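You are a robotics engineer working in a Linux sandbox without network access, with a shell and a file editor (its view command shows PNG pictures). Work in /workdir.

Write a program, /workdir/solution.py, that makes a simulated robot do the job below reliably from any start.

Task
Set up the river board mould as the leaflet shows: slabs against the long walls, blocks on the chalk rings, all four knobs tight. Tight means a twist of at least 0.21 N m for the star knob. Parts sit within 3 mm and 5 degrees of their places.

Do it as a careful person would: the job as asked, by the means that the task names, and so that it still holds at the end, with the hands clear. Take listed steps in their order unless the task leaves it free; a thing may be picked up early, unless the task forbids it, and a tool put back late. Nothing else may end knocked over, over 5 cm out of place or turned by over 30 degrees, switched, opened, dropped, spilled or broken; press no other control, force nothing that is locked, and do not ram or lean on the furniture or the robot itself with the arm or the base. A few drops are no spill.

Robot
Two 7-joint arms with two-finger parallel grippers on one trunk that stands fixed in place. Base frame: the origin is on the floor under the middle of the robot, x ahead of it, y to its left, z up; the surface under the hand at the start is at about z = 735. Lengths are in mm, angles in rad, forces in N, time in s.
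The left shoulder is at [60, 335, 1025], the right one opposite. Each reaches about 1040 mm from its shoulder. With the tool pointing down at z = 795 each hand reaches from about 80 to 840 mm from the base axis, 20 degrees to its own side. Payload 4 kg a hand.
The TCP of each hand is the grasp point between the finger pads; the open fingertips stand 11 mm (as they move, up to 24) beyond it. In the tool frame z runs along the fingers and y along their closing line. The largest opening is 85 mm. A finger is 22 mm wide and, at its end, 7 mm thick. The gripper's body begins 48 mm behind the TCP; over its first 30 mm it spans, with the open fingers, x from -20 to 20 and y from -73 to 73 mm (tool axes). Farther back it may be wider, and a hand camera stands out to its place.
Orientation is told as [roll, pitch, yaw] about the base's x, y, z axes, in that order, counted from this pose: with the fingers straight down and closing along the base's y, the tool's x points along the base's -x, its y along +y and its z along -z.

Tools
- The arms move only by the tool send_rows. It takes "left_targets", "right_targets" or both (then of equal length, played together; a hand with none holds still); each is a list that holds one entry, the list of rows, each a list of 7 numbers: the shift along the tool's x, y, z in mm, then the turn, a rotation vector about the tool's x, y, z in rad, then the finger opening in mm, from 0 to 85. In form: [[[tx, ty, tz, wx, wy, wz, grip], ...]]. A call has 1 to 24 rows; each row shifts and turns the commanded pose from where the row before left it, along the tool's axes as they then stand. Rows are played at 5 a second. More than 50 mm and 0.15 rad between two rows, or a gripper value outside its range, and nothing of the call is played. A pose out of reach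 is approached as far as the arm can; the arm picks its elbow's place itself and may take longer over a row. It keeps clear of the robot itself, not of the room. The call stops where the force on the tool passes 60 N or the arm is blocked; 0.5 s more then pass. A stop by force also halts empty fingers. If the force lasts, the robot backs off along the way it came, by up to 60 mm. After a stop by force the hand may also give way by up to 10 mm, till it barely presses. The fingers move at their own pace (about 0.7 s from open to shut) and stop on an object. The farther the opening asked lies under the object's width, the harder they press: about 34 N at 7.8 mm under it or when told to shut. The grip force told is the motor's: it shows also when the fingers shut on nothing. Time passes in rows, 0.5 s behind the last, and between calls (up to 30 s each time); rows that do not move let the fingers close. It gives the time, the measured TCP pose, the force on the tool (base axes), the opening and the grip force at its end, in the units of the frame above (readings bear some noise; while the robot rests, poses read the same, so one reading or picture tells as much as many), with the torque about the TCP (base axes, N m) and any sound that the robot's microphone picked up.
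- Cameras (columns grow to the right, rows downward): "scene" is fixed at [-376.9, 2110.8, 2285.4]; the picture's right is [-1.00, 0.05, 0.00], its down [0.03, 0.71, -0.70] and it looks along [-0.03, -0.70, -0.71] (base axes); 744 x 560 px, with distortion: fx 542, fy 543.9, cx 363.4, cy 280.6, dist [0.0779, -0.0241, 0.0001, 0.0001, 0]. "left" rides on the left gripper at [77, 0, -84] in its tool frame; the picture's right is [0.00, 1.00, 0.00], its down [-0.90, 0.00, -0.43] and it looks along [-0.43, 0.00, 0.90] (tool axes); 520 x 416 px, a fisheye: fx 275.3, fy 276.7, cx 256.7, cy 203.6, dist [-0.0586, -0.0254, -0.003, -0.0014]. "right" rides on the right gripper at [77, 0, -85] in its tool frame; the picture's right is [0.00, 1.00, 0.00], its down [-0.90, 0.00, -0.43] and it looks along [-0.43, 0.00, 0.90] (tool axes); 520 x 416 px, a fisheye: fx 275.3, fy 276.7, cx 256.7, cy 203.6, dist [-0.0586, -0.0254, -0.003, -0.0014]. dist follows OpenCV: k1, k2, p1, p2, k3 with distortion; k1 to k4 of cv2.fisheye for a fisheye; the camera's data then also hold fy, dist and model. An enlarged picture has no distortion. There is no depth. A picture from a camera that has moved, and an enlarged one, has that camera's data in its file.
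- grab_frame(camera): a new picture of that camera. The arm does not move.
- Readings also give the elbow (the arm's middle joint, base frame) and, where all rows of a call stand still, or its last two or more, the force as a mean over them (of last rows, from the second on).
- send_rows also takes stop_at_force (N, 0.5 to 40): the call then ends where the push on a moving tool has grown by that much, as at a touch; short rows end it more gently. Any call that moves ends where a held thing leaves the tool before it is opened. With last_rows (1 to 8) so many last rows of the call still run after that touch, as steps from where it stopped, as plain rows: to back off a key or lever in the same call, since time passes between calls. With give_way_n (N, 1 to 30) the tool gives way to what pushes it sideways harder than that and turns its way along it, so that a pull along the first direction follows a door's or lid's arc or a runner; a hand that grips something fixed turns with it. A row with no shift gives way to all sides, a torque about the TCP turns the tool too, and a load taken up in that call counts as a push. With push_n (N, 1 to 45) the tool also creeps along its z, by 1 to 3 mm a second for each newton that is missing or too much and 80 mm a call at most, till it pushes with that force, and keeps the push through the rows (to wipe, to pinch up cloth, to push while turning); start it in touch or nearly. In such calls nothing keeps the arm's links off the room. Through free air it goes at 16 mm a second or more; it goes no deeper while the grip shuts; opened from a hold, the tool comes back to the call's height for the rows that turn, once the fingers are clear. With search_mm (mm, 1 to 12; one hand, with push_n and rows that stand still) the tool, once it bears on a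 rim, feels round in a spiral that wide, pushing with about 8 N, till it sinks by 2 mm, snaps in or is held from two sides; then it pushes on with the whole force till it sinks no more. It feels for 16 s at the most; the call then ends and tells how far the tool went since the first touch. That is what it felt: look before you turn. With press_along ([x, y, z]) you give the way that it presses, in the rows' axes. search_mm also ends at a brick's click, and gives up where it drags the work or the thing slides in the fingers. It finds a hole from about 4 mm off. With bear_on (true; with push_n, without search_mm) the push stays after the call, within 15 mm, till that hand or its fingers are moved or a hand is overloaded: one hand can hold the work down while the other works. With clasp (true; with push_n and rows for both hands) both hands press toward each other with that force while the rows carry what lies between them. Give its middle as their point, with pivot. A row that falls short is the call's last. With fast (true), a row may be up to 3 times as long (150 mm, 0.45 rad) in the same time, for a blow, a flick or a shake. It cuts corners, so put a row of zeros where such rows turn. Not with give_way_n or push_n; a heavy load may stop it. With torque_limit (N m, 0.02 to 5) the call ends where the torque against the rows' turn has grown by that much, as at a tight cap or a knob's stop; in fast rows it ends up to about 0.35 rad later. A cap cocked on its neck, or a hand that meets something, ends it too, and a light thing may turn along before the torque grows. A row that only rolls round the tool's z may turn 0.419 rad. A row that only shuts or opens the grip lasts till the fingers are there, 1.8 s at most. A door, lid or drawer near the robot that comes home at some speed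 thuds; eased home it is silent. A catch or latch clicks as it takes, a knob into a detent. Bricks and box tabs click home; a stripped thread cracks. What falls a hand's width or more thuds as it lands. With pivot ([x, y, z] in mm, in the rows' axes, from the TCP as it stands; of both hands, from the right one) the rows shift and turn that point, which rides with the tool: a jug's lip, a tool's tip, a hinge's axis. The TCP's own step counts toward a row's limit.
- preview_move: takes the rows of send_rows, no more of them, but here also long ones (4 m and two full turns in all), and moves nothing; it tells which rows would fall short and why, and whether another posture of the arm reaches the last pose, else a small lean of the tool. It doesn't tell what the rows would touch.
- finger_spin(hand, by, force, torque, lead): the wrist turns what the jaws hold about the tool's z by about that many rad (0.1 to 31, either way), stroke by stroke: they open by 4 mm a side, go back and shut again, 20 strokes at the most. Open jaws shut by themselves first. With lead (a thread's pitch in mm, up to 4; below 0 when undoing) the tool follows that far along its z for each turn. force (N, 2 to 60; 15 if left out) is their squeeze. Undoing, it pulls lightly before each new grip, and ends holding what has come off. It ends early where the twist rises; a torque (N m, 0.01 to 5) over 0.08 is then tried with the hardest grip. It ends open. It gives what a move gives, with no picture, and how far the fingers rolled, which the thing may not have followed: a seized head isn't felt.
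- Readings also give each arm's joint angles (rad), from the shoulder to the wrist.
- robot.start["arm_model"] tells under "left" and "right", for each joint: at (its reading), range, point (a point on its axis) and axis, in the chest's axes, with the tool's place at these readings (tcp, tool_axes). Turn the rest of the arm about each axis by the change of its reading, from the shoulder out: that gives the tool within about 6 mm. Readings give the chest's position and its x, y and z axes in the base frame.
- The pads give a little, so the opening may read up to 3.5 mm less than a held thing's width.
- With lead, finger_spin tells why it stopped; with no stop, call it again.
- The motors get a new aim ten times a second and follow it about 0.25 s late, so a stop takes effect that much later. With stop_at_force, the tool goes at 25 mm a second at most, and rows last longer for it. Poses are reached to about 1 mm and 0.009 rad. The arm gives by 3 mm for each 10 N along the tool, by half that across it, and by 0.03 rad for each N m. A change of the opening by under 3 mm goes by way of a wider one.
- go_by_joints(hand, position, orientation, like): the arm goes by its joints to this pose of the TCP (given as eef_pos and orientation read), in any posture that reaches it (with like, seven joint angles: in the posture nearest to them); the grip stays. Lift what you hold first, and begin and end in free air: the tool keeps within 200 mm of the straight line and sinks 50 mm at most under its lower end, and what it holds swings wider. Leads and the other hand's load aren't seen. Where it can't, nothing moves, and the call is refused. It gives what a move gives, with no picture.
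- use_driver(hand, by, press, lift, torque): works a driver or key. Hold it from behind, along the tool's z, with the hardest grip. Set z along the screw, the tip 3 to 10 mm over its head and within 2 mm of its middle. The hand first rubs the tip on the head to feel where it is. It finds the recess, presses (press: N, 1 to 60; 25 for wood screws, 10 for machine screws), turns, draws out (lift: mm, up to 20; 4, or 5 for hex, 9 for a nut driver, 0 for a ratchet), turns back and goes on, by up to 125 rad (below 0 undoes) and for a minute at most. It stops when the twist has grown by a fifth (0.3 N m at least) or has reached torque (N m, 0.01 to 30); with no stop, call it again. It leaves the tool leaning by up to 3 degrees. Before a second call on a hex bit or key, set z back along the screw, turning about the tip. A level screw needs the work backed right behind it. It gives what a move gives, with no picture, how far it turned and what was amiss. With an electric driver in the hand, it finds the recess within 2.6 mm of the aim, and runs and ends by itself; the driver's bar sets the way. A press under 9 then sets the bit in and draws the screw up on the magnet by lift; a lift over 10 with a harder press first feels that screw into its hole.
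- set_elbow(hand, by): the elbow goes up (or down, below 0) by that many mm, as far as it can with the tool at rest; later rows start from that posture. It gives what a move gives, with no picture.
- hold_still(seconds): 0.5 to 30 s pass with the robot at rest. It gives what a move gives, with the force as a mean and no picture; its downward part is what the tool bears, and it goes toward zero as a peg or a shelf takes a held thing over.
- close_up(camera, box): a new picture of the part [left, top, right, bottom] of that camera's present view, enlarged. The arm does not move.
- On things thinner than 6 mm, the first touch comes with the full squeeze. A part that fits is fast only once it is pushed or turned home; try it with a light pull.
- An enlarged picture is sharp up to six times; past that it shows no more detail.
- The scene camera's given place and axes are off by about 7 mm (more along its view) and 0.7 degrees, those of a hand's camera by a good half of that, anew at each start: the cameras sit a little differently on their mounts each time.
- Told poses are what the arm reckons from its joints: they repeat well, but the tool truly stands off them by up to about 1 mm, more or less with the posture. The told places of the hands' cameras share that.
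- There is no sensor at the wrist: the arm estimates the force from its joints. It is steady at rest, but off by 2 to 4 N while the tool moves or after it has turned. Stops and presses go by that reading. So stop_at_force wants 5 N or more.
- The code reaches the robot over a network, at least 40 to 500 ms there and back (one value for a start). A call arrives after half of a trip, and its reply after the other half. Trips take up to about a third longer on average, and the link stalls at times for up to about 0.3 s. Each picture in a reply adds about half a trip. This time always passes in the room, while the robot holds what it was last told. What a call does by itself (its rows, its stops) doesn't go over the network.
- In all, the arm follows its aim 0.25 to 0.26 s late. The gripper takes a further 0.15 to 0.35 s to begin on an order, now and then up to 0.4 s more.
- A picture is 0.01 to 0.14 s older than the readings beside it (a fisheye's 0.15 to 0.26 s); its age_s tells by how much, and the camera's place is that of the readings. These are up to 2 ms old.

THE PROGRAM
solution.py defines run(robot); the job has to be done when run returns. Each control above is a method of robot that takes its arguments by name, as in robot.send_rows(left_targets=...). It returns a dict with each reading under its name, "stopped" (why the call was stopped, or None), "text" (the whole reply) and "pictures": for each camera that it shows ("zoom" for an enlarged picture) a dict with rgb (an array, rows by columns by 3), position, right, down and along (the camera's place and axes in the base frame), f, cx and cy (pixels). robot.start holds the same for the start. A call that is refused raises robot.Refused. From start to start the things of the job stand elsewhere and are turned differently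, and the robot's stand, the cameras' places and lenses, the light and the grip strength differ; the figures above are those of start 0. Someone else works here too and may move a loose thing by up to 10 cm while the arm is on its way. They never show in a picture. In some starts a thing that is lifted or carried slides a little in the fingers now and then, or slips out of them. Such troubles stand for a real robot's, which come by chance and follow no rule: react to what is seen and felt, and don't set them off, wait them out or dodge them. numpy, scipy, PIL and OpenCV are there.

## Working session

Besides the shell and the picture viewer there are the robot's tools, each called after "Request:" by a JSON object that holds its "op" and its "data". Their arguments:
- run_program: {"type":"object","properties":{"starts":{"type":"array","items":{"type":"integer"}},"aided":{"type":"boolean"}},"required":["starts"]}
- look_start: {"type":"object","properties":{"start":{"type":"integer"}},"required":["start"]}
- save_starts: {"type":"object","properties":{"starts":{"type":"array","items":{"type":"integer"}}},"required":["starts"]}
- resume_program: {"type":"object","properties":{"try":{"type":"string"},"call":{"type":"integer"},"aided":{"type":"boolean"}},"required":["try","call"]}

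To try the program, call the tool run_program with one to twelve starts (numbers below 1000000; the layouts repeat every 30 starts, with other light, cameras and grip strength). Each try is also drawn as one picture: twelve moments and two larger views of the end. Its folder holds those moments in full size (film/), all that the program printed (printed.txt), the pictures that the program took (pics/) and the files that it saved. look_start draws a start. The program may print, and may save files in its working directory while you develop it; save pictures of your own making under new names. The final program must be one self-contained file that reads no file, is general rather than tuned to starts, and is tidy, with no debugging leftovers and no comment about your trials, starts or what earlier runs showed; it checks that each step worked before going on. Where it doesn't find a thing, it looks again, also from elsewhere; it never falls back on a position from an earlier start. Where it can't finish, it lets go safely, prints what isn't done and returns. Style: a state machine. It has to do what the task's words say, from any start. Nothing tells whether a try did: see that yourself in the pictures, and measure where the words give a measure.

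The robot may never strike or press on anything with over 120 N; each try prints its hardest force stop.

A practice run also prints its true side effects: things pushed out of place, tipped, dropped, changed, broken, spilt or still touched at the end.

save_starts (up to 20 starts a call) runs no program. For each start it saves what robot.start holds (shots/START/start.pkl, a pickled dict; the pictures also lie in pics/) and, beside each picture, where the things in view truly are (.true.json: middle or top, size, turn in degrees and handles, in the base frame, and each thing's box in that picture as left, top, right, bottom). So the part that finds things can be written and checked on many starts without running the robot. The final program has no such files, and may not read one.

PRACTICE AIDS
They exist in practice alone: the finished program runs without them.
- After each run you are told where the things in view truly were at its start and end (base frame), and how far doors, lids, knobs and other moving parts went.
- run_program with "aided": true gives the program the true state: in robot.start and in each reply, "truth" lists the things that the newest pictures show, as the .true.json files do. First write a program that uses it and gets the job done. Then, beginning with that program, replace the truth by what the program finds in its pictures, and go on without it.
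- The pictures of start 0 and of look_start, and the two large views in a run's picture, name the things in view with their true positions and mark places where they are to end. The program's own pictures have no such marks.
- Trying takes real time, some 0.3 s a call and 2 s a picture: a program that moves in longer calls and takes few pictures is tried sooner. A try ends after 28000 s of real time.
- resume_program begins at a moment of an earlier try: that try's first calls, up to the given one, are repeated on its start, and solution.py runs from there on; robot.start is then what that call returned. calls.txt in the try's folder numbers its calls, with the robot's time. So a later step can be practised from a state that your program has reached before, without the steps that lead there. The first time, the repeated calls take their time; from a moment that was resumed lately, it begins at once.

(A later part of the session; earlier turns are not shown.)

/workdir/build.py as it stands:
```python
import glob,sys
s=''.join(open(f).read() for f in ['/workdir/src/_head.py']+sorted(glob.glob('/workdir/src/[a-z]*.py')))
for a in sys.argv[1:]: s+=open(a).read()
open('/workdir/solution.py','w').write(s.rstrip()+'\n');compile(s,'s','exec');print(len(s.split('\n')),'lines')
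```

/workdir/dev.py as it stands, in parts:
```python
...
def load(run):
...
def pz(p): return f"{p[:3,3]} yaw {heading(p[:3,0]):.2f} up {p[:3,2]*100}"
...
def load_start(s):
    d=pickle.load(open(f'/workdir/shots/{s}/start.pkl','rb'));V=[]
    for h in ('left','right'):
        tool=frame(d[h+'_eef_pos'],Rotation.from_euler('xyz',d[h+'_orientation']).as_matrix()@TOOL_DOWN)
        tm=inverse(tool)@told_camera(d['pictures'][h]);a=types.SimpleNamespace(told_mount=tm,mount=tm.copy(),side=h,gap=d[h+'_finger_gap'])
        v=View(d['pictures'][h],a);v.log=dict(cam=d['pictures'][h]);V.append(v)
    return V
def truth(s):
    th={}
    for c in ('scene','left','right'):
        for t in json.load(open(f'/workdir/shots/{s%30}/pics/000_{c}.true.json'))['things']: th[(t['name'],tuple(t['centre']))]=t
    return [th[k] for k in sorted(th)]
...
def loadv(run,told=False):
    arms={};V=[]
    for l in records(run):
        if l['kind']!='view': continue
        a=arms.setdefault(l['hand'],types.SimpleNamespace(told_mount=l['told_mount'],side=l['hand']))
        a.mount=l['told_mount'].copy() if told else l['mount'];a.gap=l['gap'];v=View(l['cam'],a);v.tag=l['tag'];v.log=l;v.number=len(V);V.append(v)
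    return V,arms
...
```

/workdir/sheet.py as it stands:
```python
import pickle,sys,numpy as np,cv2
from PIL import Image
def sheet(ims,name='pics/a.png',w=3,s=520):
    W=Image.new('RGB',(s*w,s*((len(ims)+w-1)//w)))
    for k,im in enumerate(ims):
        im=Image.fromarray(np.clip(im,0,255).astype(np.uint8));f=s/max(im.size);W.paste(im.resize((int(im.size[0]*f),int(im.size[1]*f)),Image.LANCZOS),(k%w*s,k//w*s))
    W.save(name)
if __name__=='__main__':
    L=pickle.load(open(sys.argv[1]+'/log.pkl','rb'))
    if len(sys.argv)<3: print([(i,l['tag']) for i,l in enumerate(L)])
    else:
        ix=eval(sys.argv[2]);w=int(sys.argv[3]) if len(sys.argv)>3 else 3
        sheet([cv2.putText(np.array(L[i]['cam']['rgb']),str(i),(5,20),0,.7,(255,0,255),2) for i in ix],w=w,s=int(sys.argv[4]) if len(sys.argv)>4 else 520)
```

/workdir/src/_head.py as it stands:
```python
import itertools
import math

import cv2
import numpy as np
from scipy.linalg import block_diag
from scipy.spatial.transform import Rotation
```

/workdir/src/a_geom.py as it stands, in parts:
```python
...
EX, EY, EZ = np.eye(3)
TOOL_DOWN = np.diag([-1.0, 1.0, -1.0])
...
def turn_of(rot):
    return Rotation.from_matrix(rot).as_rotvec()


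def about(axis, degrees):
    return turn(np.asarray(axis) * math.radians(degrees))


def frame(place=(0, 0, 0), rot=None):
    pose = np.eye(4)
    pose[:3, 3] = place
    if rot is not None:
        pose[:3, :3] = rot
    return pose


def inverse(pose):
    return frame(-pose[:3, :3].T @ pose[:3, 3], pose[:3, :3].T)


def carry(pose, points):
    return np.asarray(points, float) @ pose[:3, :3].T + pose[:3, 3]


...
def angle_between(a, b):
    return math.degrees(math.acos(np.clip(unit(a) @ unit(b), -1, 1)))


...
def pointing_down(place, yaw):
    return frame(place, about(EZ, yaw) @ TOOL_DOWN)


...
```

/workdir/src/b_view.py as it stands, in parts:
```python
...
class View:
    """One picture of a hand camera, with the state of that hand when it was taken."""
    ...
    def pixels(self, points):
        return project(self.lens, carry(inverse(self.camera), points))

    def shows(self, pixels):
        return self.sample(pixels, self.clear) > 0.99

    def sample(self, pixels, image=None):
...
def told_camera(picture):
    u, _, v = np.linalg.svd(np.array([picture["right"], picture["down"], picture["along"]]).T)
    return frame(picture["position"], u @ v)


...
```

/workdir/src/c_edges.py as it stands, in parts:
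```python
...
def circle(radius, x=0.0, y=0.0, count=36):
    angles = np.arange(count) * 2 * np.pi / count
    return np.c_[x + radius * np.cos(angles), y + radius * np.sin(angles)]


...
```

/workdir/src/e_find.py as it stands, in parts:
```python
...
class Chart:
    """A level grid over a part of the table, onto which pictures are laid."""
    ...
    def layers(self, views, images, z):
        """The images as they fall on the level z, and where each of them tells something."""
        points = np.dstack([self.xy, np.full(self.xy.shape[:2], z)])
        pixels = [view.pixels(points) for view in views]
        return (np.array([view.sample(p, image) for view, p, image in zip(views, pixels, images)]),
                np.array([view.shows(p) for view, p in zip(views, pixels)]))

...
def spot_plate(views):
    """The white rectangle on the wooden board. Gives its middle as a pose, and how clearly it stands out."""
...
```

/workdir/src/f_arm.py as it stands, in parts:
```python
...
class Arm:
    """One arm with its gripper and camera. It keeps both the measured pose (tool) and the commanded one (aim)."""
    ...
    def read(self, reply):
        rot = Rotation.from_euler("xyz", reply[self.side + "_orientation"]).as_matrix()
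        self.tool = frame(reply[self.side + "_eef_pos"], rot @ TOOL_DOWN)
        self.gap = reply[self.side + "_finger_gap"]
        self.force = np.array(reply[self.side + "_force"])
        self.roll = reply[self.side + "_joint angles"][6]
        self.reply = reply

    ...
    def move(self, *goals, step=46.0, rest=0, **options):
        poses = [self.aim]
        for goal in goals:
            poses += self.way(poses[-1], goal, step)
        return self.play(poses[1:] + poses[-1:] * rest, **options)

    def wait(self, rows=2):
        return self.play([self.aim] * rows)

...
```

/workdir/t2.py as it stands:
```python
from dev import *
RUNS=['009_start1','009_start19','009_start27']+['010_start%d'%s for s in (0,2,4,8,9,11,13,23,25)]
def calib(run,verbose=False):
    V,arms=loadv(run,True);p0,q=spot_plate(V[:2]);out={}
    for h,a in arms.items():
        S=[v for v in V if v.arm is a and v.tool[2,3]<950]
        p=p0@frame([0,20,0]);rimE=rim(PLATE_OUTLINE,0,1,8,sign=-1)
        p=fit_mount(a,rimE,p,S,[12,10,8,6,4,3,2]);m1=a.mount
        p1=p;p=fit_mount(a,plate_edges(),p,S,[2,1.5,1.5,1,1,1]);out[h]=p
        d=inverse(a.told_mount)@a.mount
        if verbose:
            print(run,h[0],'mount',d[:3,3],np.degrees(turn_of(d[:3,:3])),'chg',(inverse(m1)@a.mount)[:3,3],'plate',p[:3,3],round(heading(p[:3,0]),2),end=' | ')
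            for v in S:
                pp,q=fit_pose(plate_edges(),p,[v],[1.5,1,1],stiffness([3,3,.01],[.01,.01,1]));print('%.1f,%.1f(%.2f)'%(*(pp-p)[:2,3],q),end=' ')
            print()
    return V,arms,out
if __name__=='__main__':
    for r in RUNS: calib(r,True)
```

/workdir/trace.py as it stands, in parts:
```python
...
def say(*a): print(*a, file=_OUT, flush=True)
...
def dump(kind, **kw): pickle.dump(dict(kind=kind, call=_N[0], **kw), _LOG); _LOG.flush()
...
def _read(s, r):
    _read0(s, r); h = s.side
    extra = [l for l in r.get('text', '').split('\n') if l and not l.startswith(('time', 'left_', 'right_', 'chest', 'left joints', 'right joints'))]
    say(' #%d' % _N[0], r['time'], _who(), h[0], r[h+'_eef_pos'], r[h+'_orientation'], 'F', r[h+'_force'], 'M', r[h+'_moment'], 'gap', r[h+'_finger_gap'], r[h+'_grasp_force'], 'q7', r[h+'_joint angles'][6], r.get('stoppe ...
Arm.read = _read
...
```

```bash
cd /workdir && grep -v " view" runs/010_start4/out.txt | sed -n 8,12p | cut -c1-400; echo; grep "reach\|blocked" runs/010_start8/out.txt runs/010_start23/out.txt | sed 's/F .* q7/q7/; s/hand out of reach, approached as far as the arm can//; s/(1 is at the shoulder)//' | cut -c1-260; tail -3 runs/010_start4/out.txt | cut -c150-900; python - <<'E'
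import pickle,pprint
d=pickle.load(open('shots/4/start.pkl','rb'))
pprint.pprint(d['arm_model'],width=200,compact=True)
print(d['left_joint angles'],d['right_joint angles'],d['left_elbow'],d['right_elbow'])
E
head -5 runs/010_start4/calls.txt | cut -c1-300
```

```text
 #8 14.3 run<run<<module> l [384.6, 120.4, 991.1] [-0.003, -0.004, -0.001] F [0.1, -1.1, -0.2] M [0.12, -0.05, 0.05] gap 85.1 0.0 q7 -2.616  
 #10 16.9 run<run<<module> l [553.6, 60.0, 930.4] [-0.003, -0.002, -0.001] F [-0.4, -1.0, 0.0] M [0.05, -0.07, 0.03] gap 85.1 0.2 q7 -2.894  
 #13 18.9 run<run<<module> l [553.7, 60.9, 930.0] [0.0, 0.0, 0.211] F [-0.9, -0.6, -1.3] M [0.02, -0.2, -0.02] gap 85.1 0.0 q7 -3.063  left hand out of reach, approached as far as the arm can: row 3 (row 3: joint 6, 7 at its end (1 is at the shoulder); short by 1.0 mm and 0.14 rad)
 #16 20.0 run<run<<module> l [553.6, 62.1, 930.6] [-0.002, 0.0, 0.211] F [-0.8, -2.1, -0.2] M [0.28, -0.18, -0.03] gap 85.1 0.1 q7 -3.06  left hand out of reach, approached as far as the arm can: row 1 (row 1: joint 6, 7 at its end (1 is at the shoulder); short by 1.0 mm and 0.07 rad)
 #19 21.1 run<run<<module> l [552.4, 61.8, 930.6] [-0.002, 0.0, 0.211] F [0.2, -1.8, -0.3] M [0.26, -0.04, -0.06] gap 85.1 0.2 q7 -3.058  left hand out of reach, approached as far as the arm can: row 1 (row 1: joint 6, 7 at its end (1 is at the shoulder); short by 1.0 mm and 0.07 rad)

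runs/010_start8/out.txt: #10 21.0 run<run<<module> l [625.4, -84.3, 939.1] [-0.001, -0.002, 0.0] q7 2.496  left : row 5 (row 5: joint 4 at its end ; short by 14.0 mm and 0.0 rad)
runs/010_start8/out.txt: #13 26.8 run<run<<module> l [629.5, -84.9, 936.8] [-0.007, -0.012, 0.305] q7 2.206  left : row 3 (row 3: joint 4 at its end ; short by 3.0 mm and 0.052 rad)
runs/010_start8/out.txt: #19 37.1 run<run<<module> l [611.7, -110.1, 930.8] [0.007, 0.005, -2.871] q7 -0.937  left : row 3 (row 3: joint 4 at its end ; short by 5.0 mm and 0.087 rad)
runs/010_start8/out.txt: #34 66.2 run<run<<module> r [635.0, -103.5, 937.2] [0.003, 0.002, -0.002] q7 2.218  right : row 5 (row 5: joint 1 at its end ; short by 4.0 mm and 0.0 rad)
runs/010_start8/out.txt: #37 68.2 run<run<<module> r [640.7, -105.4, 935.9] [0.007, -0.002, -0.373] q7 1.888  right : row 4 (row 4: joint 1 at its end ; short by 3.0 mm and 0.087 rad)
runs/010_start8/out.txt: #40 71.2 run<run<<module> r [629.3, -95.7, 933.9] [0.01, 0.003, -1.426] q7 0.777  right : row 9 (row 9: joint 1 at its end ; short by 5.0 mm and 0.122 rad)
runs/010_start8/out.txt: #43 73.1 run<run<<module> r [632.0, -97.4, 933.4] [0.009, 0.01, -1.703] q7 0.522  right : row 3 (row 3: joint 1 at its end ; short by 2.0 mm and 0.052 rad)
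runs/010_start23/out.txt: #30 49.9 run<run<<module> r [528.8, -428.9, 989.8] [0.0, -0.004, -1.121] q7 -3.063  right : row 9 (row 9: joint 6, 7 at its end ; short by 4.0 mm and 0.087 rad)
runs/010_start23/out.txt: #37 57.7 run<run<<module> r [558.7, -95.7, 930.8] [0.005, -0.002, -0.305] q7 -3.06  right : row 3 (row 3: joint 6, 7 at its end ; short by 1.0 mm and 0.052 rad)
runs/010_start23/out.txt: #40 58.8 run<run<<module> r [557.8, -95.4, 931.1] [0.007, -0.002, -0.314] q7 -3.065  right : row 1 (row 1: joint 6, 7 at its end ; short by 1.0 mm and 0.07 rad)
runs/010_start23/out.txt: #43 59.9 run<run<<module> r [557.0, -96.9, 931.1] [0.007, -0.002, -0.314] q7 -3.06  right : row 1 (row 1: joint 6, 7 at its end ; short by 1.0 mm and 0.07 rad)
runs/010_start23/out.txt: #46 61.0 run<run<<module> r [555.9, -98.9, 930.6] [0.007, -0.002, -0.323] q7 -3.06  right : row 1 (row 1: joint 6, 7 at its end ; short by 2.0 mm and 0.07 rad)


row 8 (right hand): the arm was blocked (upper arm on something outside); the commanded pose is now the measured one the right upper arm leant on something, up to 73 N | hardest press of base, trunk or arm so far: 72 N | stops so far: 1 | stopped in row 8 (right hand): the arm was blocked (upper arm on something outside); the commanded pose is now the measured one
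{'left': {'at': [0.28588, 0.31294, 0.63862, 1.4947, -0.18745, 1.39574, -2.77996],
          'axis': [[0.0, 0.0, -1.0], [0.282, 0.9594, 0.0], [0.2953, -0.0868, 0.9514], [-0.3176, 0.9303, 0.1835], [0.9209, 0.3488, -0.1741], [-0.3542, 0.9352, 0.0001], [0.0001, 0.0001, -1.0]],
          'point': [[60.0, 330.0, -128.4], [61.5, 335.2, 0.0], [125.4, 323.0, 200.2], [189.6, 298.8, 399.2], [383.6, 365.6, 361.7], [481.2, 402.4, 343.3], [481.3, 402.2, 175.8]],
          'range': [[-3.05433, 3.05433], [-2.19911, 2.19911], [-3.05433, 3.05433], [0.03491, 2.53073], [-3.05433, 3.05433], [-2.04204, 2.04204], [-3.05433, 3.05433]],
          'slides': [False, False, False, False, False, False, False],
          'tcp': [481.3, 402.2, 33.8],
          'tool_axes': [[-1.0, -0.0004, -0.0001], [-0.0004, 1.0, 0.0001], [0.0001, 0.0001, -1.0]]},
 'right': {'at': [0.71175, 0.34016, -0.07627, 1.53606, 0.02688, 1.26676, 2.35026],
           'axis': [[0.0, 0.0, 1.0], [-0.6532, 0.7572, 0.0], [-0.2526, -0.2179, -0.9427], [-0.7057, 0.7081, 0.0254], [-0.6704, -0.6789, 0.2996], [-0.7116, 0.7026, -0.0003], [0.0, 0.0004, 1.0]],
           'point': [[60.0, -330.0, -128.4], [63.5, -334.1, 0.0], [120.8, -293.1, 198.3], [169.4, -242.7, 396.8], [304.7, -96.7, 334.5], [375.6, -24.7, 302.8], [375.4, -24.6, 135.3]],
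           'range': [[-3.05433, 3.05433], [-2.19911, 2.19911], [-3.05433, 3.05433], [0.03491, 2.53073], [-3.05433, 3.05433], [-2.04204, 2.04204], [-3.05433, 3.05433]],
           'slides': [False, False, False, False, False, False, False],
           'tcp': [375.4, -24.7, -6.7],
           'tool_axes': [[-1.0, -0.0005, 0.0], [-0.0005, 1.0, -0.0004], [0.0, -0.0004, -1.0]]}}
[0.286, 0.312, 0.639, 1.494, -0.187, 1.396, -2.78] [0.712, 0.34, -0.077, 1.536, 0.026, 1.267, 2.351] [189.0, 299.0, 1423.9] [169.9, -243.1, 1421.9]
1 4.0 s send_rows
2 6.0 s send_rows
3 6.0 s grab_frame
4 8.5 s send_rows
5 8.6 s grab_frame
```

View /workdir/runs/010_start4/film.png

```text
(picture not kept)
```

```bash
cd /workdir && python - <<'E'
from dev import *
ims=[]
for s in (4,6):
    d=pickle.load(open(f'shots/{s}/start.pkl','rb'));c=d['pictures']['scene']
    C=told_camera(c);im=np.array(c['rgb'])
    K=np.array([[c['f'],0,c['cx']],[0,c['fy'],c['cy']],[0,0,1]])
    for y in range(-1100,-499,100):
        P=np.array([[x,y,0.] for x in range(-900,-200,50)]);q=carry(inverse(C),P)
        u=cv2.projectPoints(q,np.zeros(3),np.zeros(3),K,np.array(c['dist']))[0][:,0]
        cv2.polylines(im,[u.astype(np.int32)],False,(0,255,255),1);cv2.putText(im,str(y),tuple(u[-1].astype(int)-[40,0]),0,.3,(255,0,255))
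    ims.append(im[0:400,0:520])
sheet(ims,w=2,s=900)
E
python - <<'E'
s=open('/workdir/trace.py').read()
s=s.replace("'q7', r[h+'_joint angles'][6]","'q', np.array(r[h+'_joint angles']), 'E', np.array(r[h+'_elbow']).round()")
open('/workdir/trace.py','w').write(s)
E
cat > x6.py <<'E'
def run(robot):
    arms=[Arm(robot,s) for s in('left','right')]
    V=[View(robot.start['pictures'][a.side],a) for a in arms]
    p,q=spot_plate(V);c=p[:3,3]*[1,1,0];say(pz(p),q)
    L,R=arms
    def park(a): a.move(pointing_down([480,470*a.sign,1000],90*a.sign))
    def byj(a,P,like):
        o=Rotation.from_matrix(P[:3,:3]@TOOL_DOWN).as_euler('xyz')
        try: a.read(robot.go_by_joints(hand=a.side,position=P[:3,3].tolist(),orientation=o.tolist(),like=like));a.aim=a.tool
        except robot.Refused as e: say('refused',e)
    for a in arms:
        q=list(a.reply[a.side+'_joint angles']);q[6]=1.5
        byj(a,pointing_down([480,470*a.sign,1000],90*a.sign),q)
    for a in arms[::-1]:
        s=a.sign
        for x,y,z,yaw in [(400,300,900,90),(330,300,880,90),(330,300,880,180),(330,300,880,270),(600,300,900,270),(600,300,900,90),(600,0,900,90),(600,0,900,0),(600,0,900,180),(600,0,900,280),(600,0,900,0),(260,0,880,0),(260,0,880,90),(500,-100,900,90)]:
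            a.move(pointing_down([x,y*s,z],yaw*s))
        a.read(robot.set_elbow(hand=a.side,by=100));a.wait(10)
        for g in (pointing_down([800,0,900],90*s),pointing_down([500,0,900],90*s)):
            d=inverse(a.aim)@g
            r=robot.preview_move(**{a.side+'_targets':[[[*d[:3,3],*turn_of(d[:3,:3]),85]]]});say({k:v for k,v in r.items() if k!='pictures'})
        park(a)
E
python build.py x6.py trace.py
```

```text
648 lines
```

Request:
{"op": "run_program", "data": {"starts": [4]}}

```text
start 4: the program ran to its end; ended at 126 s after 42 calls; force stops 0; side effects: none; picture: runs/011_start4/film.png
truly, at the start (base frame, mm): long mould wall middle [540.0, 275.0, 773.0], turned -180.0 degrees; short mould wall middle [439.0, 373.0, 773.0], turned 0.0 degrees; live-edge walnut slab middle [560.0, -132.0, 764.0], turned 0.0 degrees; clamp bar middle [504.0, 508.0, 750.0], turned 57.0 degrees; long mould wall middle [506.0, 315.0, 773.0], turned -175.0 degrees; short mould wall middle [584.0, 382.0, 773.0], turned -6.0 degrees; live-edge walnut slab middle [560.0, -212.0, 764.0], turned 0.0 degrees; clamp bar middle [560.0, -281.0, 758.0], turned 0.0 degrees; hold-down block middle [465.0, 213.0, 762.0], turned -144.0 degrees; hold-down block middle [450.0, 142.0, 762.0], turned -90.0 degrees; hold-down block middle [434.0, 70.0, 762.0], turned -137.0 degrees; hold-down block middle [450.0, 26.0, 762.0], turned -90.0 degrees; round spirit level middle [377.0, -54.0, 760.0], turned 108.0 degrees; star knob middle [371.0, 252.0, 763.0], turned -176.0 degrees; star knob middle [378.0, 146.0, 763.0], turned 120.0 degrees; star knob middle [378.0, 81.0, 763.0], turned 48.0 degrees
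truly, at the end (base frame, mm): long mould wall middle [540.0, 275.0, 773.0], turned -180.0 degrees; short mould wall middle [439.0, 373.0, 773.0], turned 0.0 degrees; live-edge walnut slab middle [560.0, -132.0, 764.0], turned 0.0 degrees; clamp bar middle [504.0, 508.0, 750.0], turned 57.0 degrees; long mould wall middle [506.0, 315.0, 773.0], turned -175.0 degrees; short mould wall middle [584.0, 382.0, 773.0], turned -6.0 degrees; live-edge walnut slab middle [560.0, -212.0, 764.0], turned 0.0 degrees; clamp bar middle [560.0, -281.0, 758.0], turned 0.0 degrees; hold-down block middle [465.0, 213.0, 762.0], turned -144.0 degrees; hold-down block middle [450.0, 142.0, 762.0], turned -90.0 degrees; hold-down block middle [434.0, 70.0, 762.0], turned -137.0 degrees; hold-down block middle [450.0, 26.0, 762.0], turned -90.0 degrees; round spirit level middle [377.0, -54.0, 760.0], turned 108.0 degrees; star knob middle [371.0, 252.0, 763.0], turned -176.0 degrees; star knob middle [378.0, 146.0, 763.0], turned 120.0 degrees; star knob middle [378.0, 81.0, 763.0], turned 48.0 degrees
real 10799-10911 cpu 1 calls 42 pics 2
```

```bash
cd /workdir; grep -v " view" runs/011_start4/out.txt | sed 's/F \[.*gap [0-9.]* [-0-9.]* q/q/; s/run<run<<module>//' | cut -c1-520
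```

```text
 #0 0.0 __init__<run<run l [481.2, 402.5, 1058.6] [0.0, 0.0, 0.0] q [ 0.29  0.31  0.64  1.49 -0.19  1.4  -2.78] E [ 189.  299. 1424.]  
 #0 0.0 __init__<run<run r [375.4, -24.4, 1018.1] [0.0, 0.0, 0.002] q [ 0.71  0.34 -0.08  1.54  0.03  1.27  2.35] E [ 170. -243. 1422.]  
[575.  80. 769.] yaw 0.0 up [  0.   0. 100.] 0.34185752272605896
 #1 14.9 byj<run<run l [480.0, 470.1, 999.9] [-0.002, -0.001, 1.572] q [-0.14  0.36  0.26  1.58 -0.09  1.22  1.98] E [ 207.  357. 1418.]  
 #2 17.6 byj<run<run r [479.6, -470.6, 999.9] [-0.004, 0.005, -1.574] q [-0.01  0.38  0.46  1.57 -0.17  1.24  2.06] E [ 217. -337. 1415.]  
 #3 19.4  r [399.9, -299.9, 899.0] [0.003, -0.005, -1.571] q [ 0.35  0.28  0.33  2.08 -0.12  0.79  1.61] E [ 174. -294. 1428.]  
 #4 20.6  r [330.3, -300.2, 878.9] [0.007, -0.002, -1.571] q [ 0.38  0.19  0.31  2.31 -0.09  0.65  1.57] E [ 137. -306. 1438.]  
 #5 23.6  r [330.5, -300.3, 878.7] [0.002, 0.006, -3.138] q [ 0.66  0.21  0.64  2.32 -0.2   0.66  0.14] E [ 136. -280. 1436.]  
 #6 26.6  r [330.1, -300.0, 878.5] [-0.005, 0.007, 1.574] q [ 1.    0.29  1.09  2.33 -0.39  0.71 -1.2 ] E [ 135. -229. 1426.]  
 #7 28.5  r [600.5, -299.6, 898.6] [0.0, 0.007, 1.576] q [ 0.52  0.79  0.87  1.4  -0.61  1.23 -1.17] E [ 327. -186. 1317.]  
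 #8 33.7  r [600.3, -299.5, 899.5] [0.007, -0.005, -1.567] q [ 0.1   0.67  0.07  1.39 -0.04  1.08  1.55] E [ 320. -310. 1355.]  
 #9 35.9  r [598.8, 1.5, 897.6] [0.005, -0.009, -1.569] q [ 0.58  0.9   0.07  0.94 -0.04  1.31  1.04] E [ 338. -154. 1288.]  
 #10 38.9  r [598.8, 1.2, 897.7] [-0.005, -0.007, 0.007] q [ 0.45  0.91 -0.27  0.93  0.23  1.32  2.48] E [ 362. -192. 1284.]  
 #11 44.1  r [599.5, 1.1, 898.1] [0.003, 0.005, -3.14] q [ 0.71  0.91  0.41  0.95 -0.32  1.34 -0.38] E [ 316. -116. 1281.]  
 #12 47.5  r [599.4, 1.4, 898.1] [-0.007, 0.003, 1.4] q [ 0.84  0.96  0.76  0.95 -0.6   1.41 -1.98] E [ 298.  -75. 1261.]  
 #13 52.9  r [599.1, 0.9, 897.9] [0.004, -0.003, -1.602] q [ 0.58  0.89  0.07  0.94 -0.05  1.31  1.02] E [ 337. -155. 1288.]  
 #14 55.8  r [598.9, 0.9, 898.1] [-0.002, -0.005, 0.007] q [ 0.45  0.91 -0.27  0.93  0.22  1.32  2.48] E [ 362. -192. 1284.]  
 #15 58.2  r [259.4, -0.6, 876.4] [-0.002, -0.009, 0.005] q [ 0.8   0.43 -0.31  1.96  0.2   0.78  1.93] E [ 185. -210. 1408.]  
 #16 61.2  r [259.6, -1.2, 876.4] [0.003, -0.005, -1.569] q [ 1.09  0.41  0.09  1.97 -0.04  0.77  0.59] E [ 141. -185. 1411.]  
 #17 63.3  r [498.8, 100.7, 896.8] [0.002, -0.005, -1.567] q [ 0.82  0.85  0.1   1.03 -0.07  1.26  0.84] E [ 279. -102. 1303.]  
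 #18 64.2  r [498.5, 100.7, 897.1] [0.004, -0.003, -1.567] q [ 0.82  0.85  0.1   1.04 -0.07  1.26  0.84] E [ 279. -103. 1303.]  right hand out of reach, approached as far as the arm can: row 1
 #19 66.8  r [498.5, 100.7, 897.0] [0.004, -0.003, -1.567] q [ 0.82  0.85  0.1   1.04 -0.07  1.26  0.84] E [ 279. -103. 1303.]  
{'stopped': None, 'text': 'right hand would fall short: row 1 (row 1: joint 4 at its end (1 is at the shoulder); short by 137.0 mm and 0.0 rad; no clear posture reaches the last pose from here; it does with the tool turned by [0.367, -0.367, 0.0] rad about the base axes)', 'right hand would fall short': 'row 1 (row 1: joint 4 at its end (1 is at the shoulder); short by 137.0 mm and 0.0 rad; no clear posture reaches the last pose from here; it does with the tool turned by [0.367, -0.367, 0.0] rad about the base axes
{'stopped': None, 'text': 'every row is in reach', 'every row is in reach': ''}
 #22 70.7 park<run<run r [481.4, -468.4, 999.9] [0.004, -0.003, -1.567] q [-0.12  0.36  0.28  1.58 -0.1   1.22  1.99] E [ 208. -354. 1418.]  
 #23 72.6  l [399.4, 300.0, 900.6] [0.0, -0.001, 1.571] q [ 0.22  0.28  0.17  2.07 -0.06  0.8   1.55] E [ 175.  310. 1429.]  
 #24 73.8  l [329.6, 300.0, 880.5] [-0.002, 0.0, 1.572] q [ 0.24  0.18  0.15  2.3  -0.04  0.66  1.51] E [ 137.  317. 1438.]  
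 #25 76.8  l [329.5, 300.5, 880.6] [0.0, -0.004, 3.142] q [ 0.5   0.19  0.46  2.3  -0.14  0.67  0.06] E [ 136.  295. 1437.]  
 #26 79.8  l [329.8, 299.9, 880.9] [0.002, -0.003, -1.569] q [ 0.78  0.22  0.8   2.31 -0.26  0.69 -1.37] E [ 134.  267. 1434.]  
 #27 81.7  l [599.5, 299.4, 900.1] [-0.007, 0.001, -1.573] q [ 0.41  0.73  0.66  1.39 -0.46  1.18 -1.27] E [ 324.  221. 1334.]  
 #28 87.7  l [599.7, 299.0, 899.9] [0.005, -0.004, 1.567] q [-0.03  0.68 -0.14  1.37  0.1   1.1   1.44] E [ 324.  342. 1352.]  
 #29 90.6  l [599.5, -0.2, 900.3] [0.003, 0.0, 1.569] q [ 0.5   0.9  -0.12  0.92  0.1   1.33  0.97] E [ 353.  177. 1286.]  
 #30 93.6  l [599.1, -0.4, 900.1] [-0.002, 0.0, 0.002] q [ 0.37  0.94 -0.46  0.92  0.38  1.35  2.4 ] E [ 377.  213. 1275.]  
 #31 98.8  l [598.9, -0.5, 900.1] [0.002, 0.0, 3.141] q [ 0.63  0.89  0.21  0.94 -0.17  1.32 -0.46] E [ 329.  141. 1287.]  
 #32 102.2  l [599.5, -0.5, 900.4] [0.002, -0.004, -1.395] q [ 0.78  0.93  0.58  0.95 -0.47  1.37 -2.05] E [ 307.   97. 1274.]  
 #33 107.5  l [599.4, 0.3, 900.3] [-0.002, 0.004, 1.604] q [ 0.5   0.9  -0.11  0.93  0.09  1.31  0.95] E [ 350.  177. 1288.]  
 #34 110.5  l [599.9, 0.1, 899.4] [-0.005, 0.0, -0.002] q [ 0.37  0.94 -0.46  0.92  0.37  1.35  2.4 ] E [ 377.  213. 1276.]  
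 #35 112.9  l [258.9, 0.2, 881.7] [-0.005, -0.003, 0.0] q [ 0.63  0.45 -0.53  1.95  0.31  0.81  1.8 ] E [ 210.  228. 1404.]  
 #36 115.9  l [259.3, 0.4, 881.5] [0.002, 0.0, 1.57] q [ 0.93  0.4  -0.12  1.95  0.07  0.79  0.48] E [ 162.  201. 1412.]  
 #37 118.0  l [499.4, -100.4, 900.7] [0.003, 0.0, 1.57] q [ 0.74  0.85 -0.08  1.02  0.06  1.27  0.76] E [ 298.  121. 1303.]  
 #38 118.9  l [499.3, -100.3, 900.5] [0.002, 0.0, 1.57] q [ 0.74  0.85 -0.08  1.03  0.06  1.27  0.76] E [ 297.  122. 1303.]  left hand out of reach, approached as far as the arm can: row 1
 #39 121.5  l [499.3, -100.3, 900.5] [0.002, 0.0, 1.57] q [ 0.74  0.85 -0.08  1.03  0.06  1.27  0.76] E [ 297.  122. 1303.]  
{'stopped': None, 'text': 'left hand would fall short: row 1 (row 1: joint 4 at its end (1 is at the shoulder); short by 137.0 mm and 0.0 rad; no clear posture reaches the last pose from here; it does with the tool turned by [-0.367, -0.367, 0.0] rad about the base axes)', 'left hand would fall short': 'row 1 (row 1: joint 4 at its end (1 is at the shoulder); short by 137.0 mm and 0.0 rad; no clear posture reaches the last pose from here; it does with the tool turned by [-0.367, -0.367, 0.0] rad about the base axes
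{'stopped': None, 'text': 'every row is in reach', 'every row is in reach': ''}
 #42 125.8 park<run<run l [481.3, 468.0, 999.7] [0.002, 0.0, 1.57] q [-0.29  0.36  0.05  1.57 -0.02  1.22  1.91] E [ 201.  377. 1418.]  
```

View /workdir/pics/a.png

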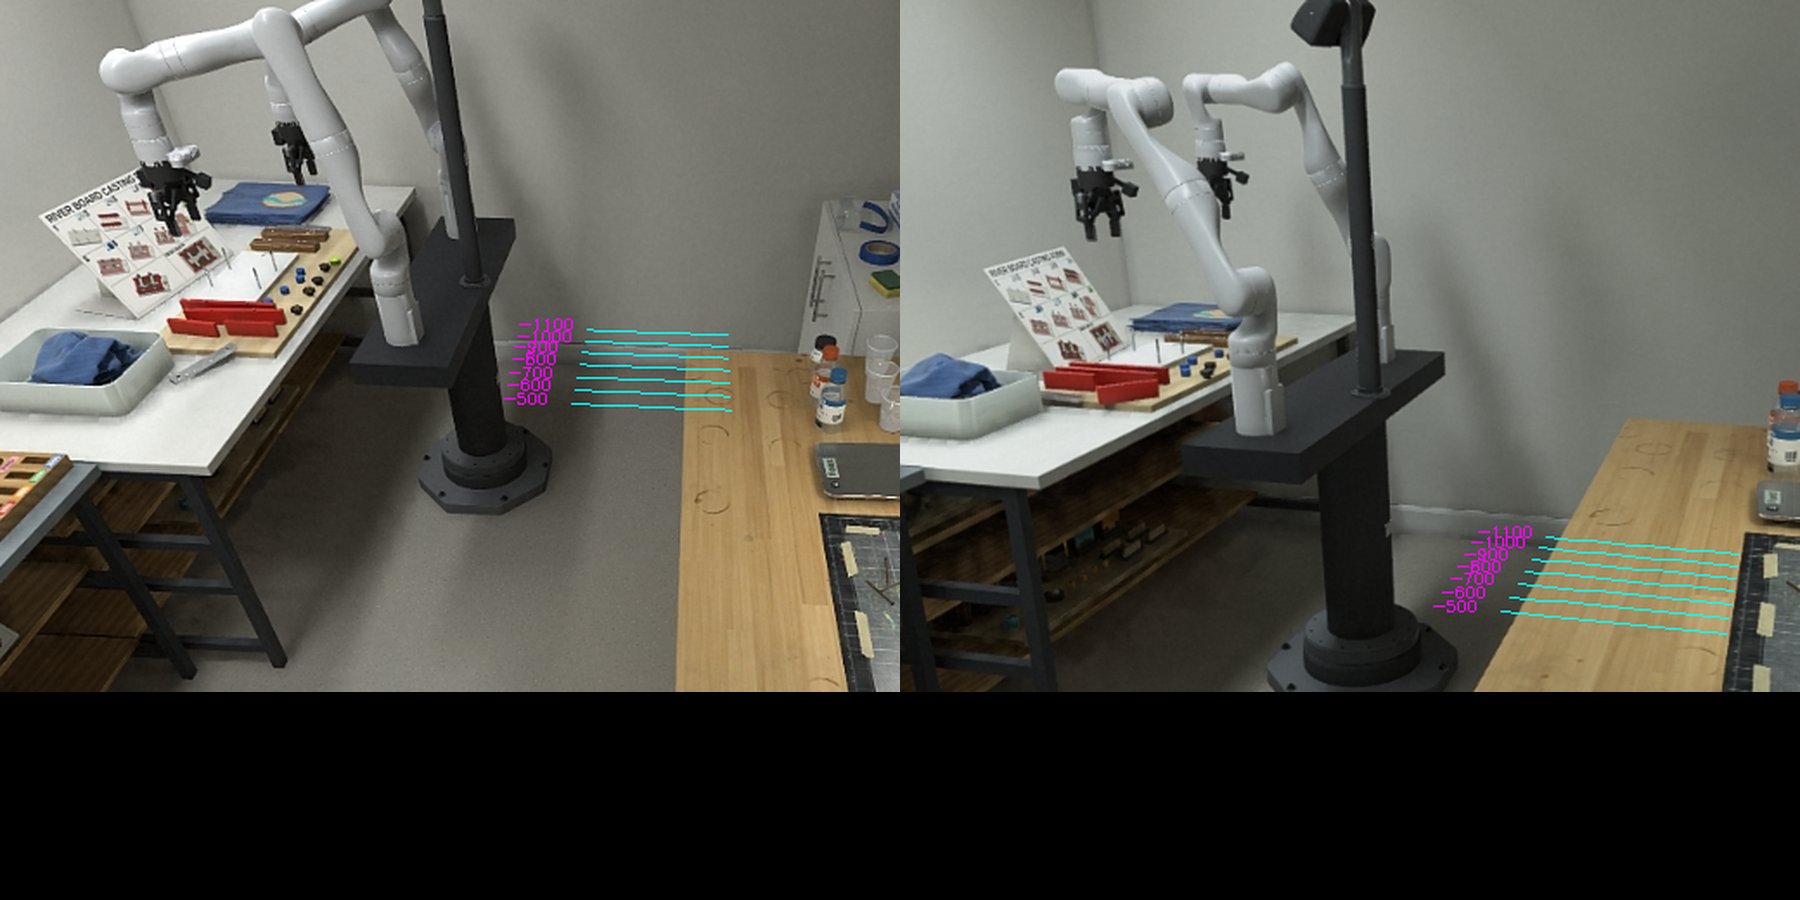

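```bash
cd /workdir && cat > t3.py <<'E'
from t2 import *
RUNS=[r for r in RUNS if r not in('010_start4',)]
import os
def cached(run):
    f=f'/tmp/cal_{run}.pkl'
    if os.path.exists(f):
        V,arms=loadv(run,True);m,pl=pickle.load(open(f,'rb'))
        for h in arms: arms[h].mount=m[h]
        return V,arms,pl
    V,arms,pl=calib(run);pickle.dump(({h:a.mount for h,a in arms.items()},pl),open(f,'wb'));return V,arms,pl
if __name__=='__main__':
  S={}
  for run in RUNS:
    if run=='010_start23': continue
    V,arms,pl=cached(run);s=int(run.split('start')[1])
    for h,a in arms.items():
        W=[];P=pl[h]
        g=carry(P,np.array([[x,y,0] for x in range(-50,51,10) for y in range(-120,121,10)]))
        for v in V:
            if v.arm is a and v.tool[2,3]<950:
                px=v.pixels(g);W.append(v.sample(px)[v.shows(px)])
        W=np.vstack(W);W=W[W.max(1)<245];w=np.median(W/W.mean(1,keepdims=True),0)
        for v in V:
            if v.arm is not a: continue
            ref=np.percentile(v.rgb[v.clear>0].mean(1),75)
            def add(n,X):
                X=X[np.array([angle_between(x-v.eye,-EZ)<45 for x in X])]
                if not len(X): return
                px=v.pixels(X);c=v.sample(px)[v.shows(px)]/w/ref
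                if len(c): S.setdefault(n,[]).append(c)
            add('plate',g[::7]);add('wood',carry(P,np.array([[-100,y,-16] for y in range(-150,130,20)])))
            for t in truth(s):
                if t['tilt']: continue
                T=frame(t['centre'],about(EZ,t['yaw']));L,Wd,H=t['size'];n=t['name']
                if 'knob' in n: X=np.c_[circle(10.5,count=8),np.full(8,10)]
                elif 'level' in n: X=np.c_[circle(11.5,count=8),np.full(8,7.5)]
                elif 'block' in n: X=np.c_[circle(6,count=8),np.full(8,9)]
                elif 'slab' in n: X=np.array([[x,y,11] for x in(-90,-80,-30,-10,10,30,80,90) for y in(-15,0)])
                else: X=np.array([[x*L,0,H/2] for x in(-.33,-.28,-.15,-.05,.05,.15,.28,.33)])
                add(n,carry(T,X))
  for n,c in S.items():
    c=np.vstack(c)+.04;f=np.c_[np.log(c[:,0]/c[:,1]),np.log(c[:,2]/c[:,1]),c.mean(1)]
    print('%-22s'%n,len(c),*[np.percentile(f[:,k],[1,10,50,90,99]) for k in range(3)])
E
python t3.py
```

```text
plate                  8297 [-0.04 -0.    0.    0.01  0.03] [-0.02 -0.01  0.    0.01  0.03] [0.81 0.94 1.07 1.29 1.4 ]
wood                   3188 [0.07 0.09 0.1  0.11 0.12] [-0.24 -0.22 -0.2  -0.18 -0.13] [0.58 0.67 0.8  1.01 1.08]
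clamp bar              525 [-0.02 -0.01 -0.01  0.    0.03] [-0.    0.01  0.03  0.05  0.08] [0.73 0.87 1.07 1.33 1.43]
hold-down block        5436 [-0.56 -0.52 -0.45 -0.33 -0.27] [0.4  0.45 0.52 0.56 0.58] [0.47 0.52 0.63 0.78 0.82]
long mould wall        926 [0.26 0.38 0.96 1.25 1.3 ] [-0.15 -0.12 -0.03  0.02  0.04] [0.44 0.51 0.59 0.9  1.04]
short mould wall       725 [0.28 0.71 1.12 1.25 1.3 ] [-0.17 -0.13 -0.07  0.    0.03] [0.42 0.49 0.55 0.68 1.  ]
star knob              2214 [-0.02 -0.    0.03  0.09  0.13] [-0.29 -0.16 -0.03  0.03  0.05] [0.21 0.24 0.34 0.55 0.65]
round spirit level     471 [-0.17 -0.16 -0.15 -0.13 -0.1 ] [-1.69 -1.52 -1.26 -0.88 -0.49] [0.64 0.69 0.83 0.97 1.15]
live-edge walnut slab  2172 [0.11 0.15 0.24 0.29 0.31] [-0.27 -0.23 -0.15 -0.05 -0.02] [0.32 0.36 0.52 0.68 0.78]
```

```bash
cd /workdir && cat > t4.py <<'E'
from t3 import *
def fused(V,c,lo,hi,z,cell=1.):
    ch=Chart(c+lo,c+hi,cell);L,seen=ch.layers(V,[v.rgb/np.percentile(v.rgb[v.clear>0],75)*190 for v in V],z)
    im=(L*seen[...,None]).sum(0)/np.maximum(seen.sum(0),1)[...,None]
    im=np.ascontiguousarray(im[::-1,::-1].clip(0,255).astype(np.uint8))
    for x in np.arange(np.ceil(lo[0]/50)*50,hi[0],50):
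        cv2.putText(im,str(int(x)),(0,int((hi[0]-x)/cell)),0,.35,(255,0,255))
        for y in np.arange(np.ceil(lo[1]/50)*50,hi[1],50): cv2.circle(im,(int((hi[1]-y)/cell),int((hi[0]-x)/cell)),1,(0,255,255),-1)
    for y in np.arange(np.ceil(lo[1]/50)*50,hi[1],50): cv2.putText(im,str(int(y)),(int((hi[1]-y)/cell)-10,10),0,.35,(255,0,255))
    return im
if __name__=='__main__':
    ims=[]
    V,arms,pl=cached('009_start27');c=pl['left'][:2,3]
    for z in (795,810,825,840): ims.append(lab(fused([V[i] for i in (0,3,4)],c,[-120,290],[330,740],z),z))
    for run in ('009_start1','009_start19','010_start0','010_start2','010_start8','010_start9','010_start13','010_start25'):
        V,arms,pl=cached(run);c=pl['left'][:2,3]
        ims.append(lab(fused([V[i] for i in (0,3,4)],c,[-120,290],[330,740],815),run[4:]))
    sheet(ims,w=4,s=450)
E
python t4.py
```

```text
(no output)
```

View /workdir/pics/a.png

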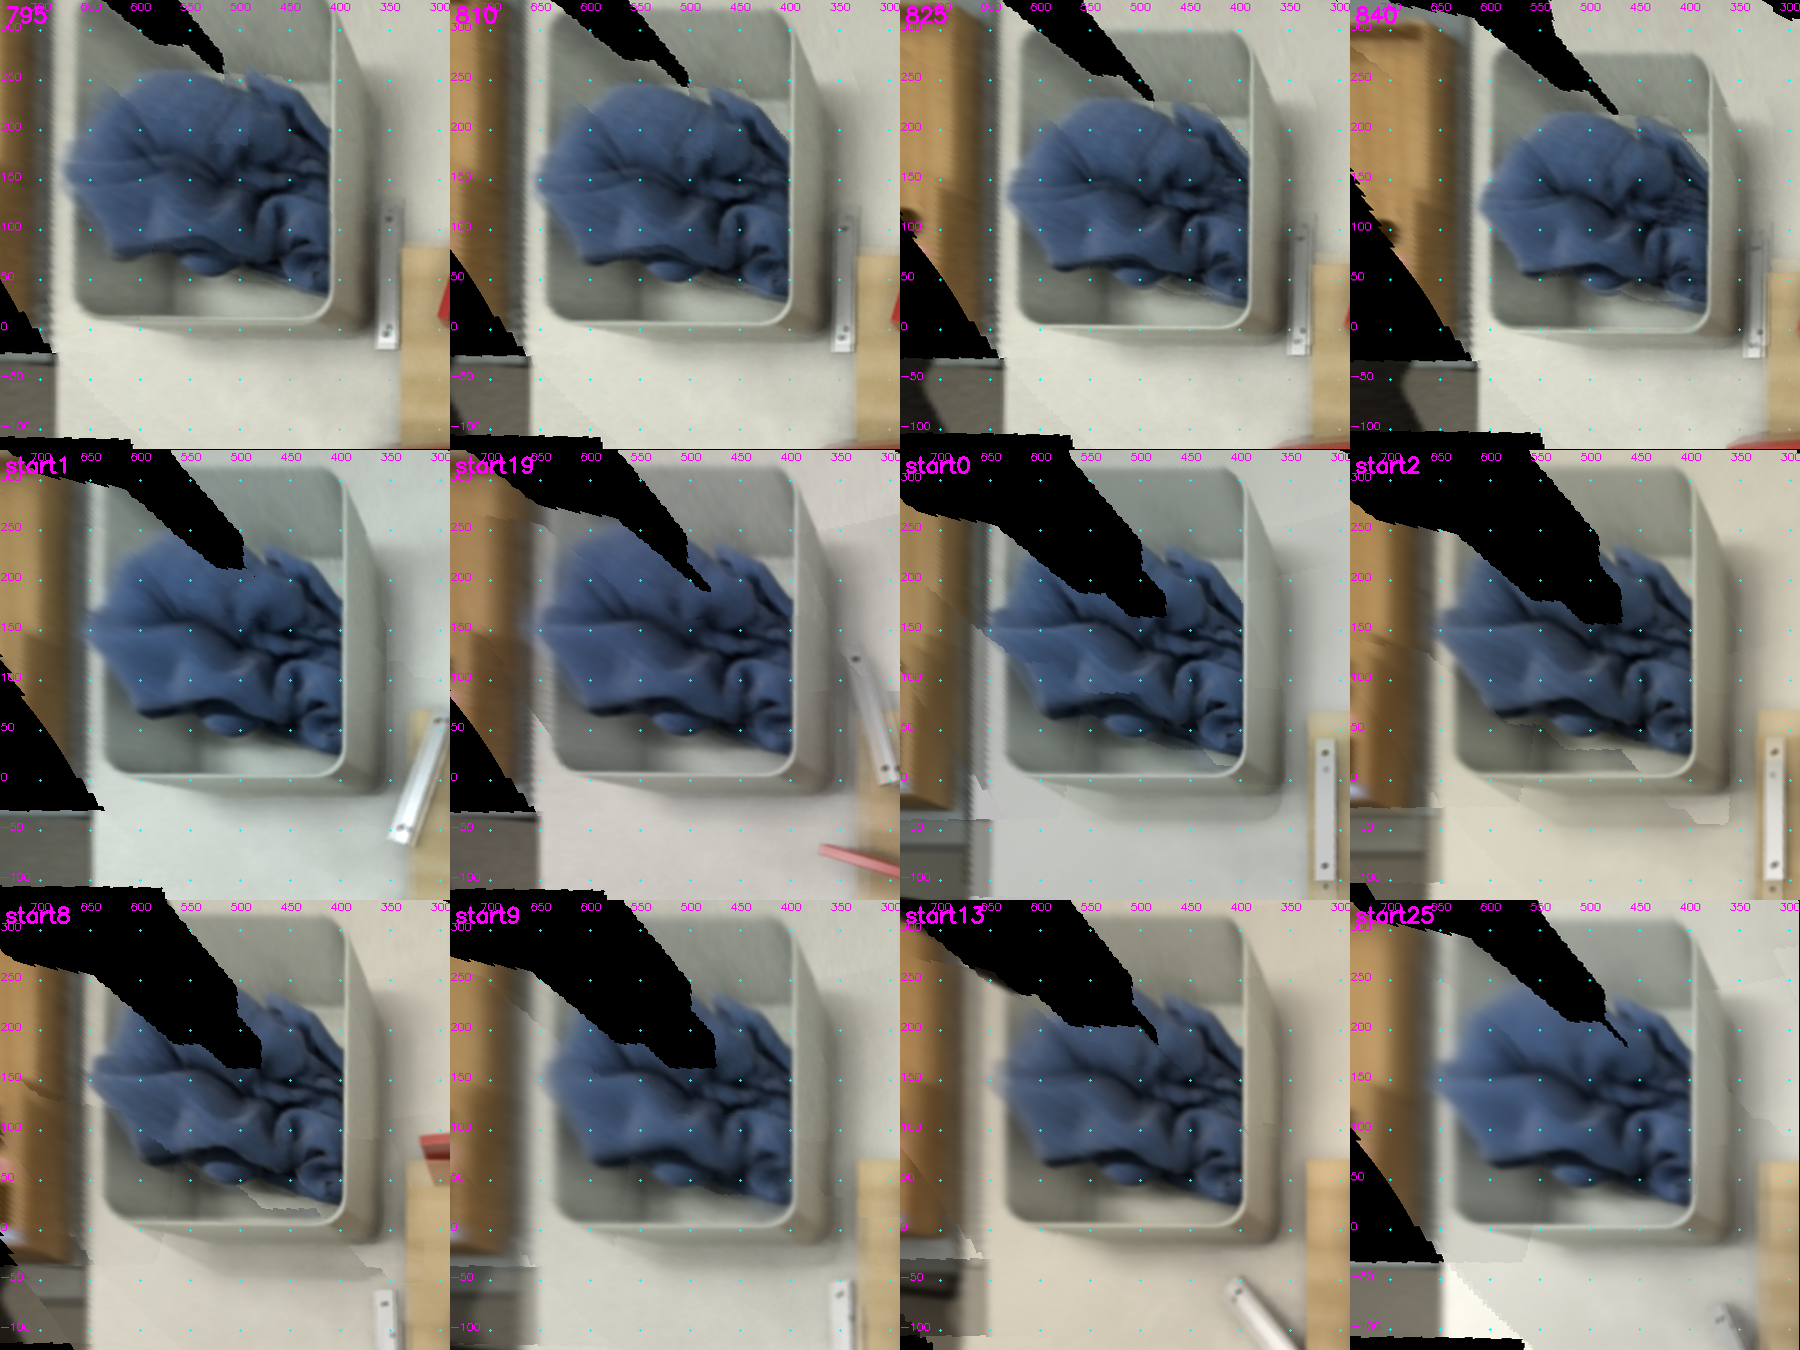

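```bash
cd /workdir && python - <<'E'
from t4 import *
L=pickle.load(open('runs/007_start5/log.pkl','rb'));K=pickle.load(open('runs/008_start5/log.pkl','rb'))
ims=[lab(L[i]['cam']['rgb'],i) for i in (0,1,9,17,27,29,45,52)]+[lab(K[i]['cam']['rgb'],i) for i in (0,1)]
V,arms,pl=cached('009_start1');c=pl['right'][:2,3]
for z in (745,765): ims.append(lab(fused([V[i] for i in (1,15,16,17)],c,[-120,-700],[280,-300],z),z))
sheet(ims,w=4,s=470)
E
```

```text
(no output)
```

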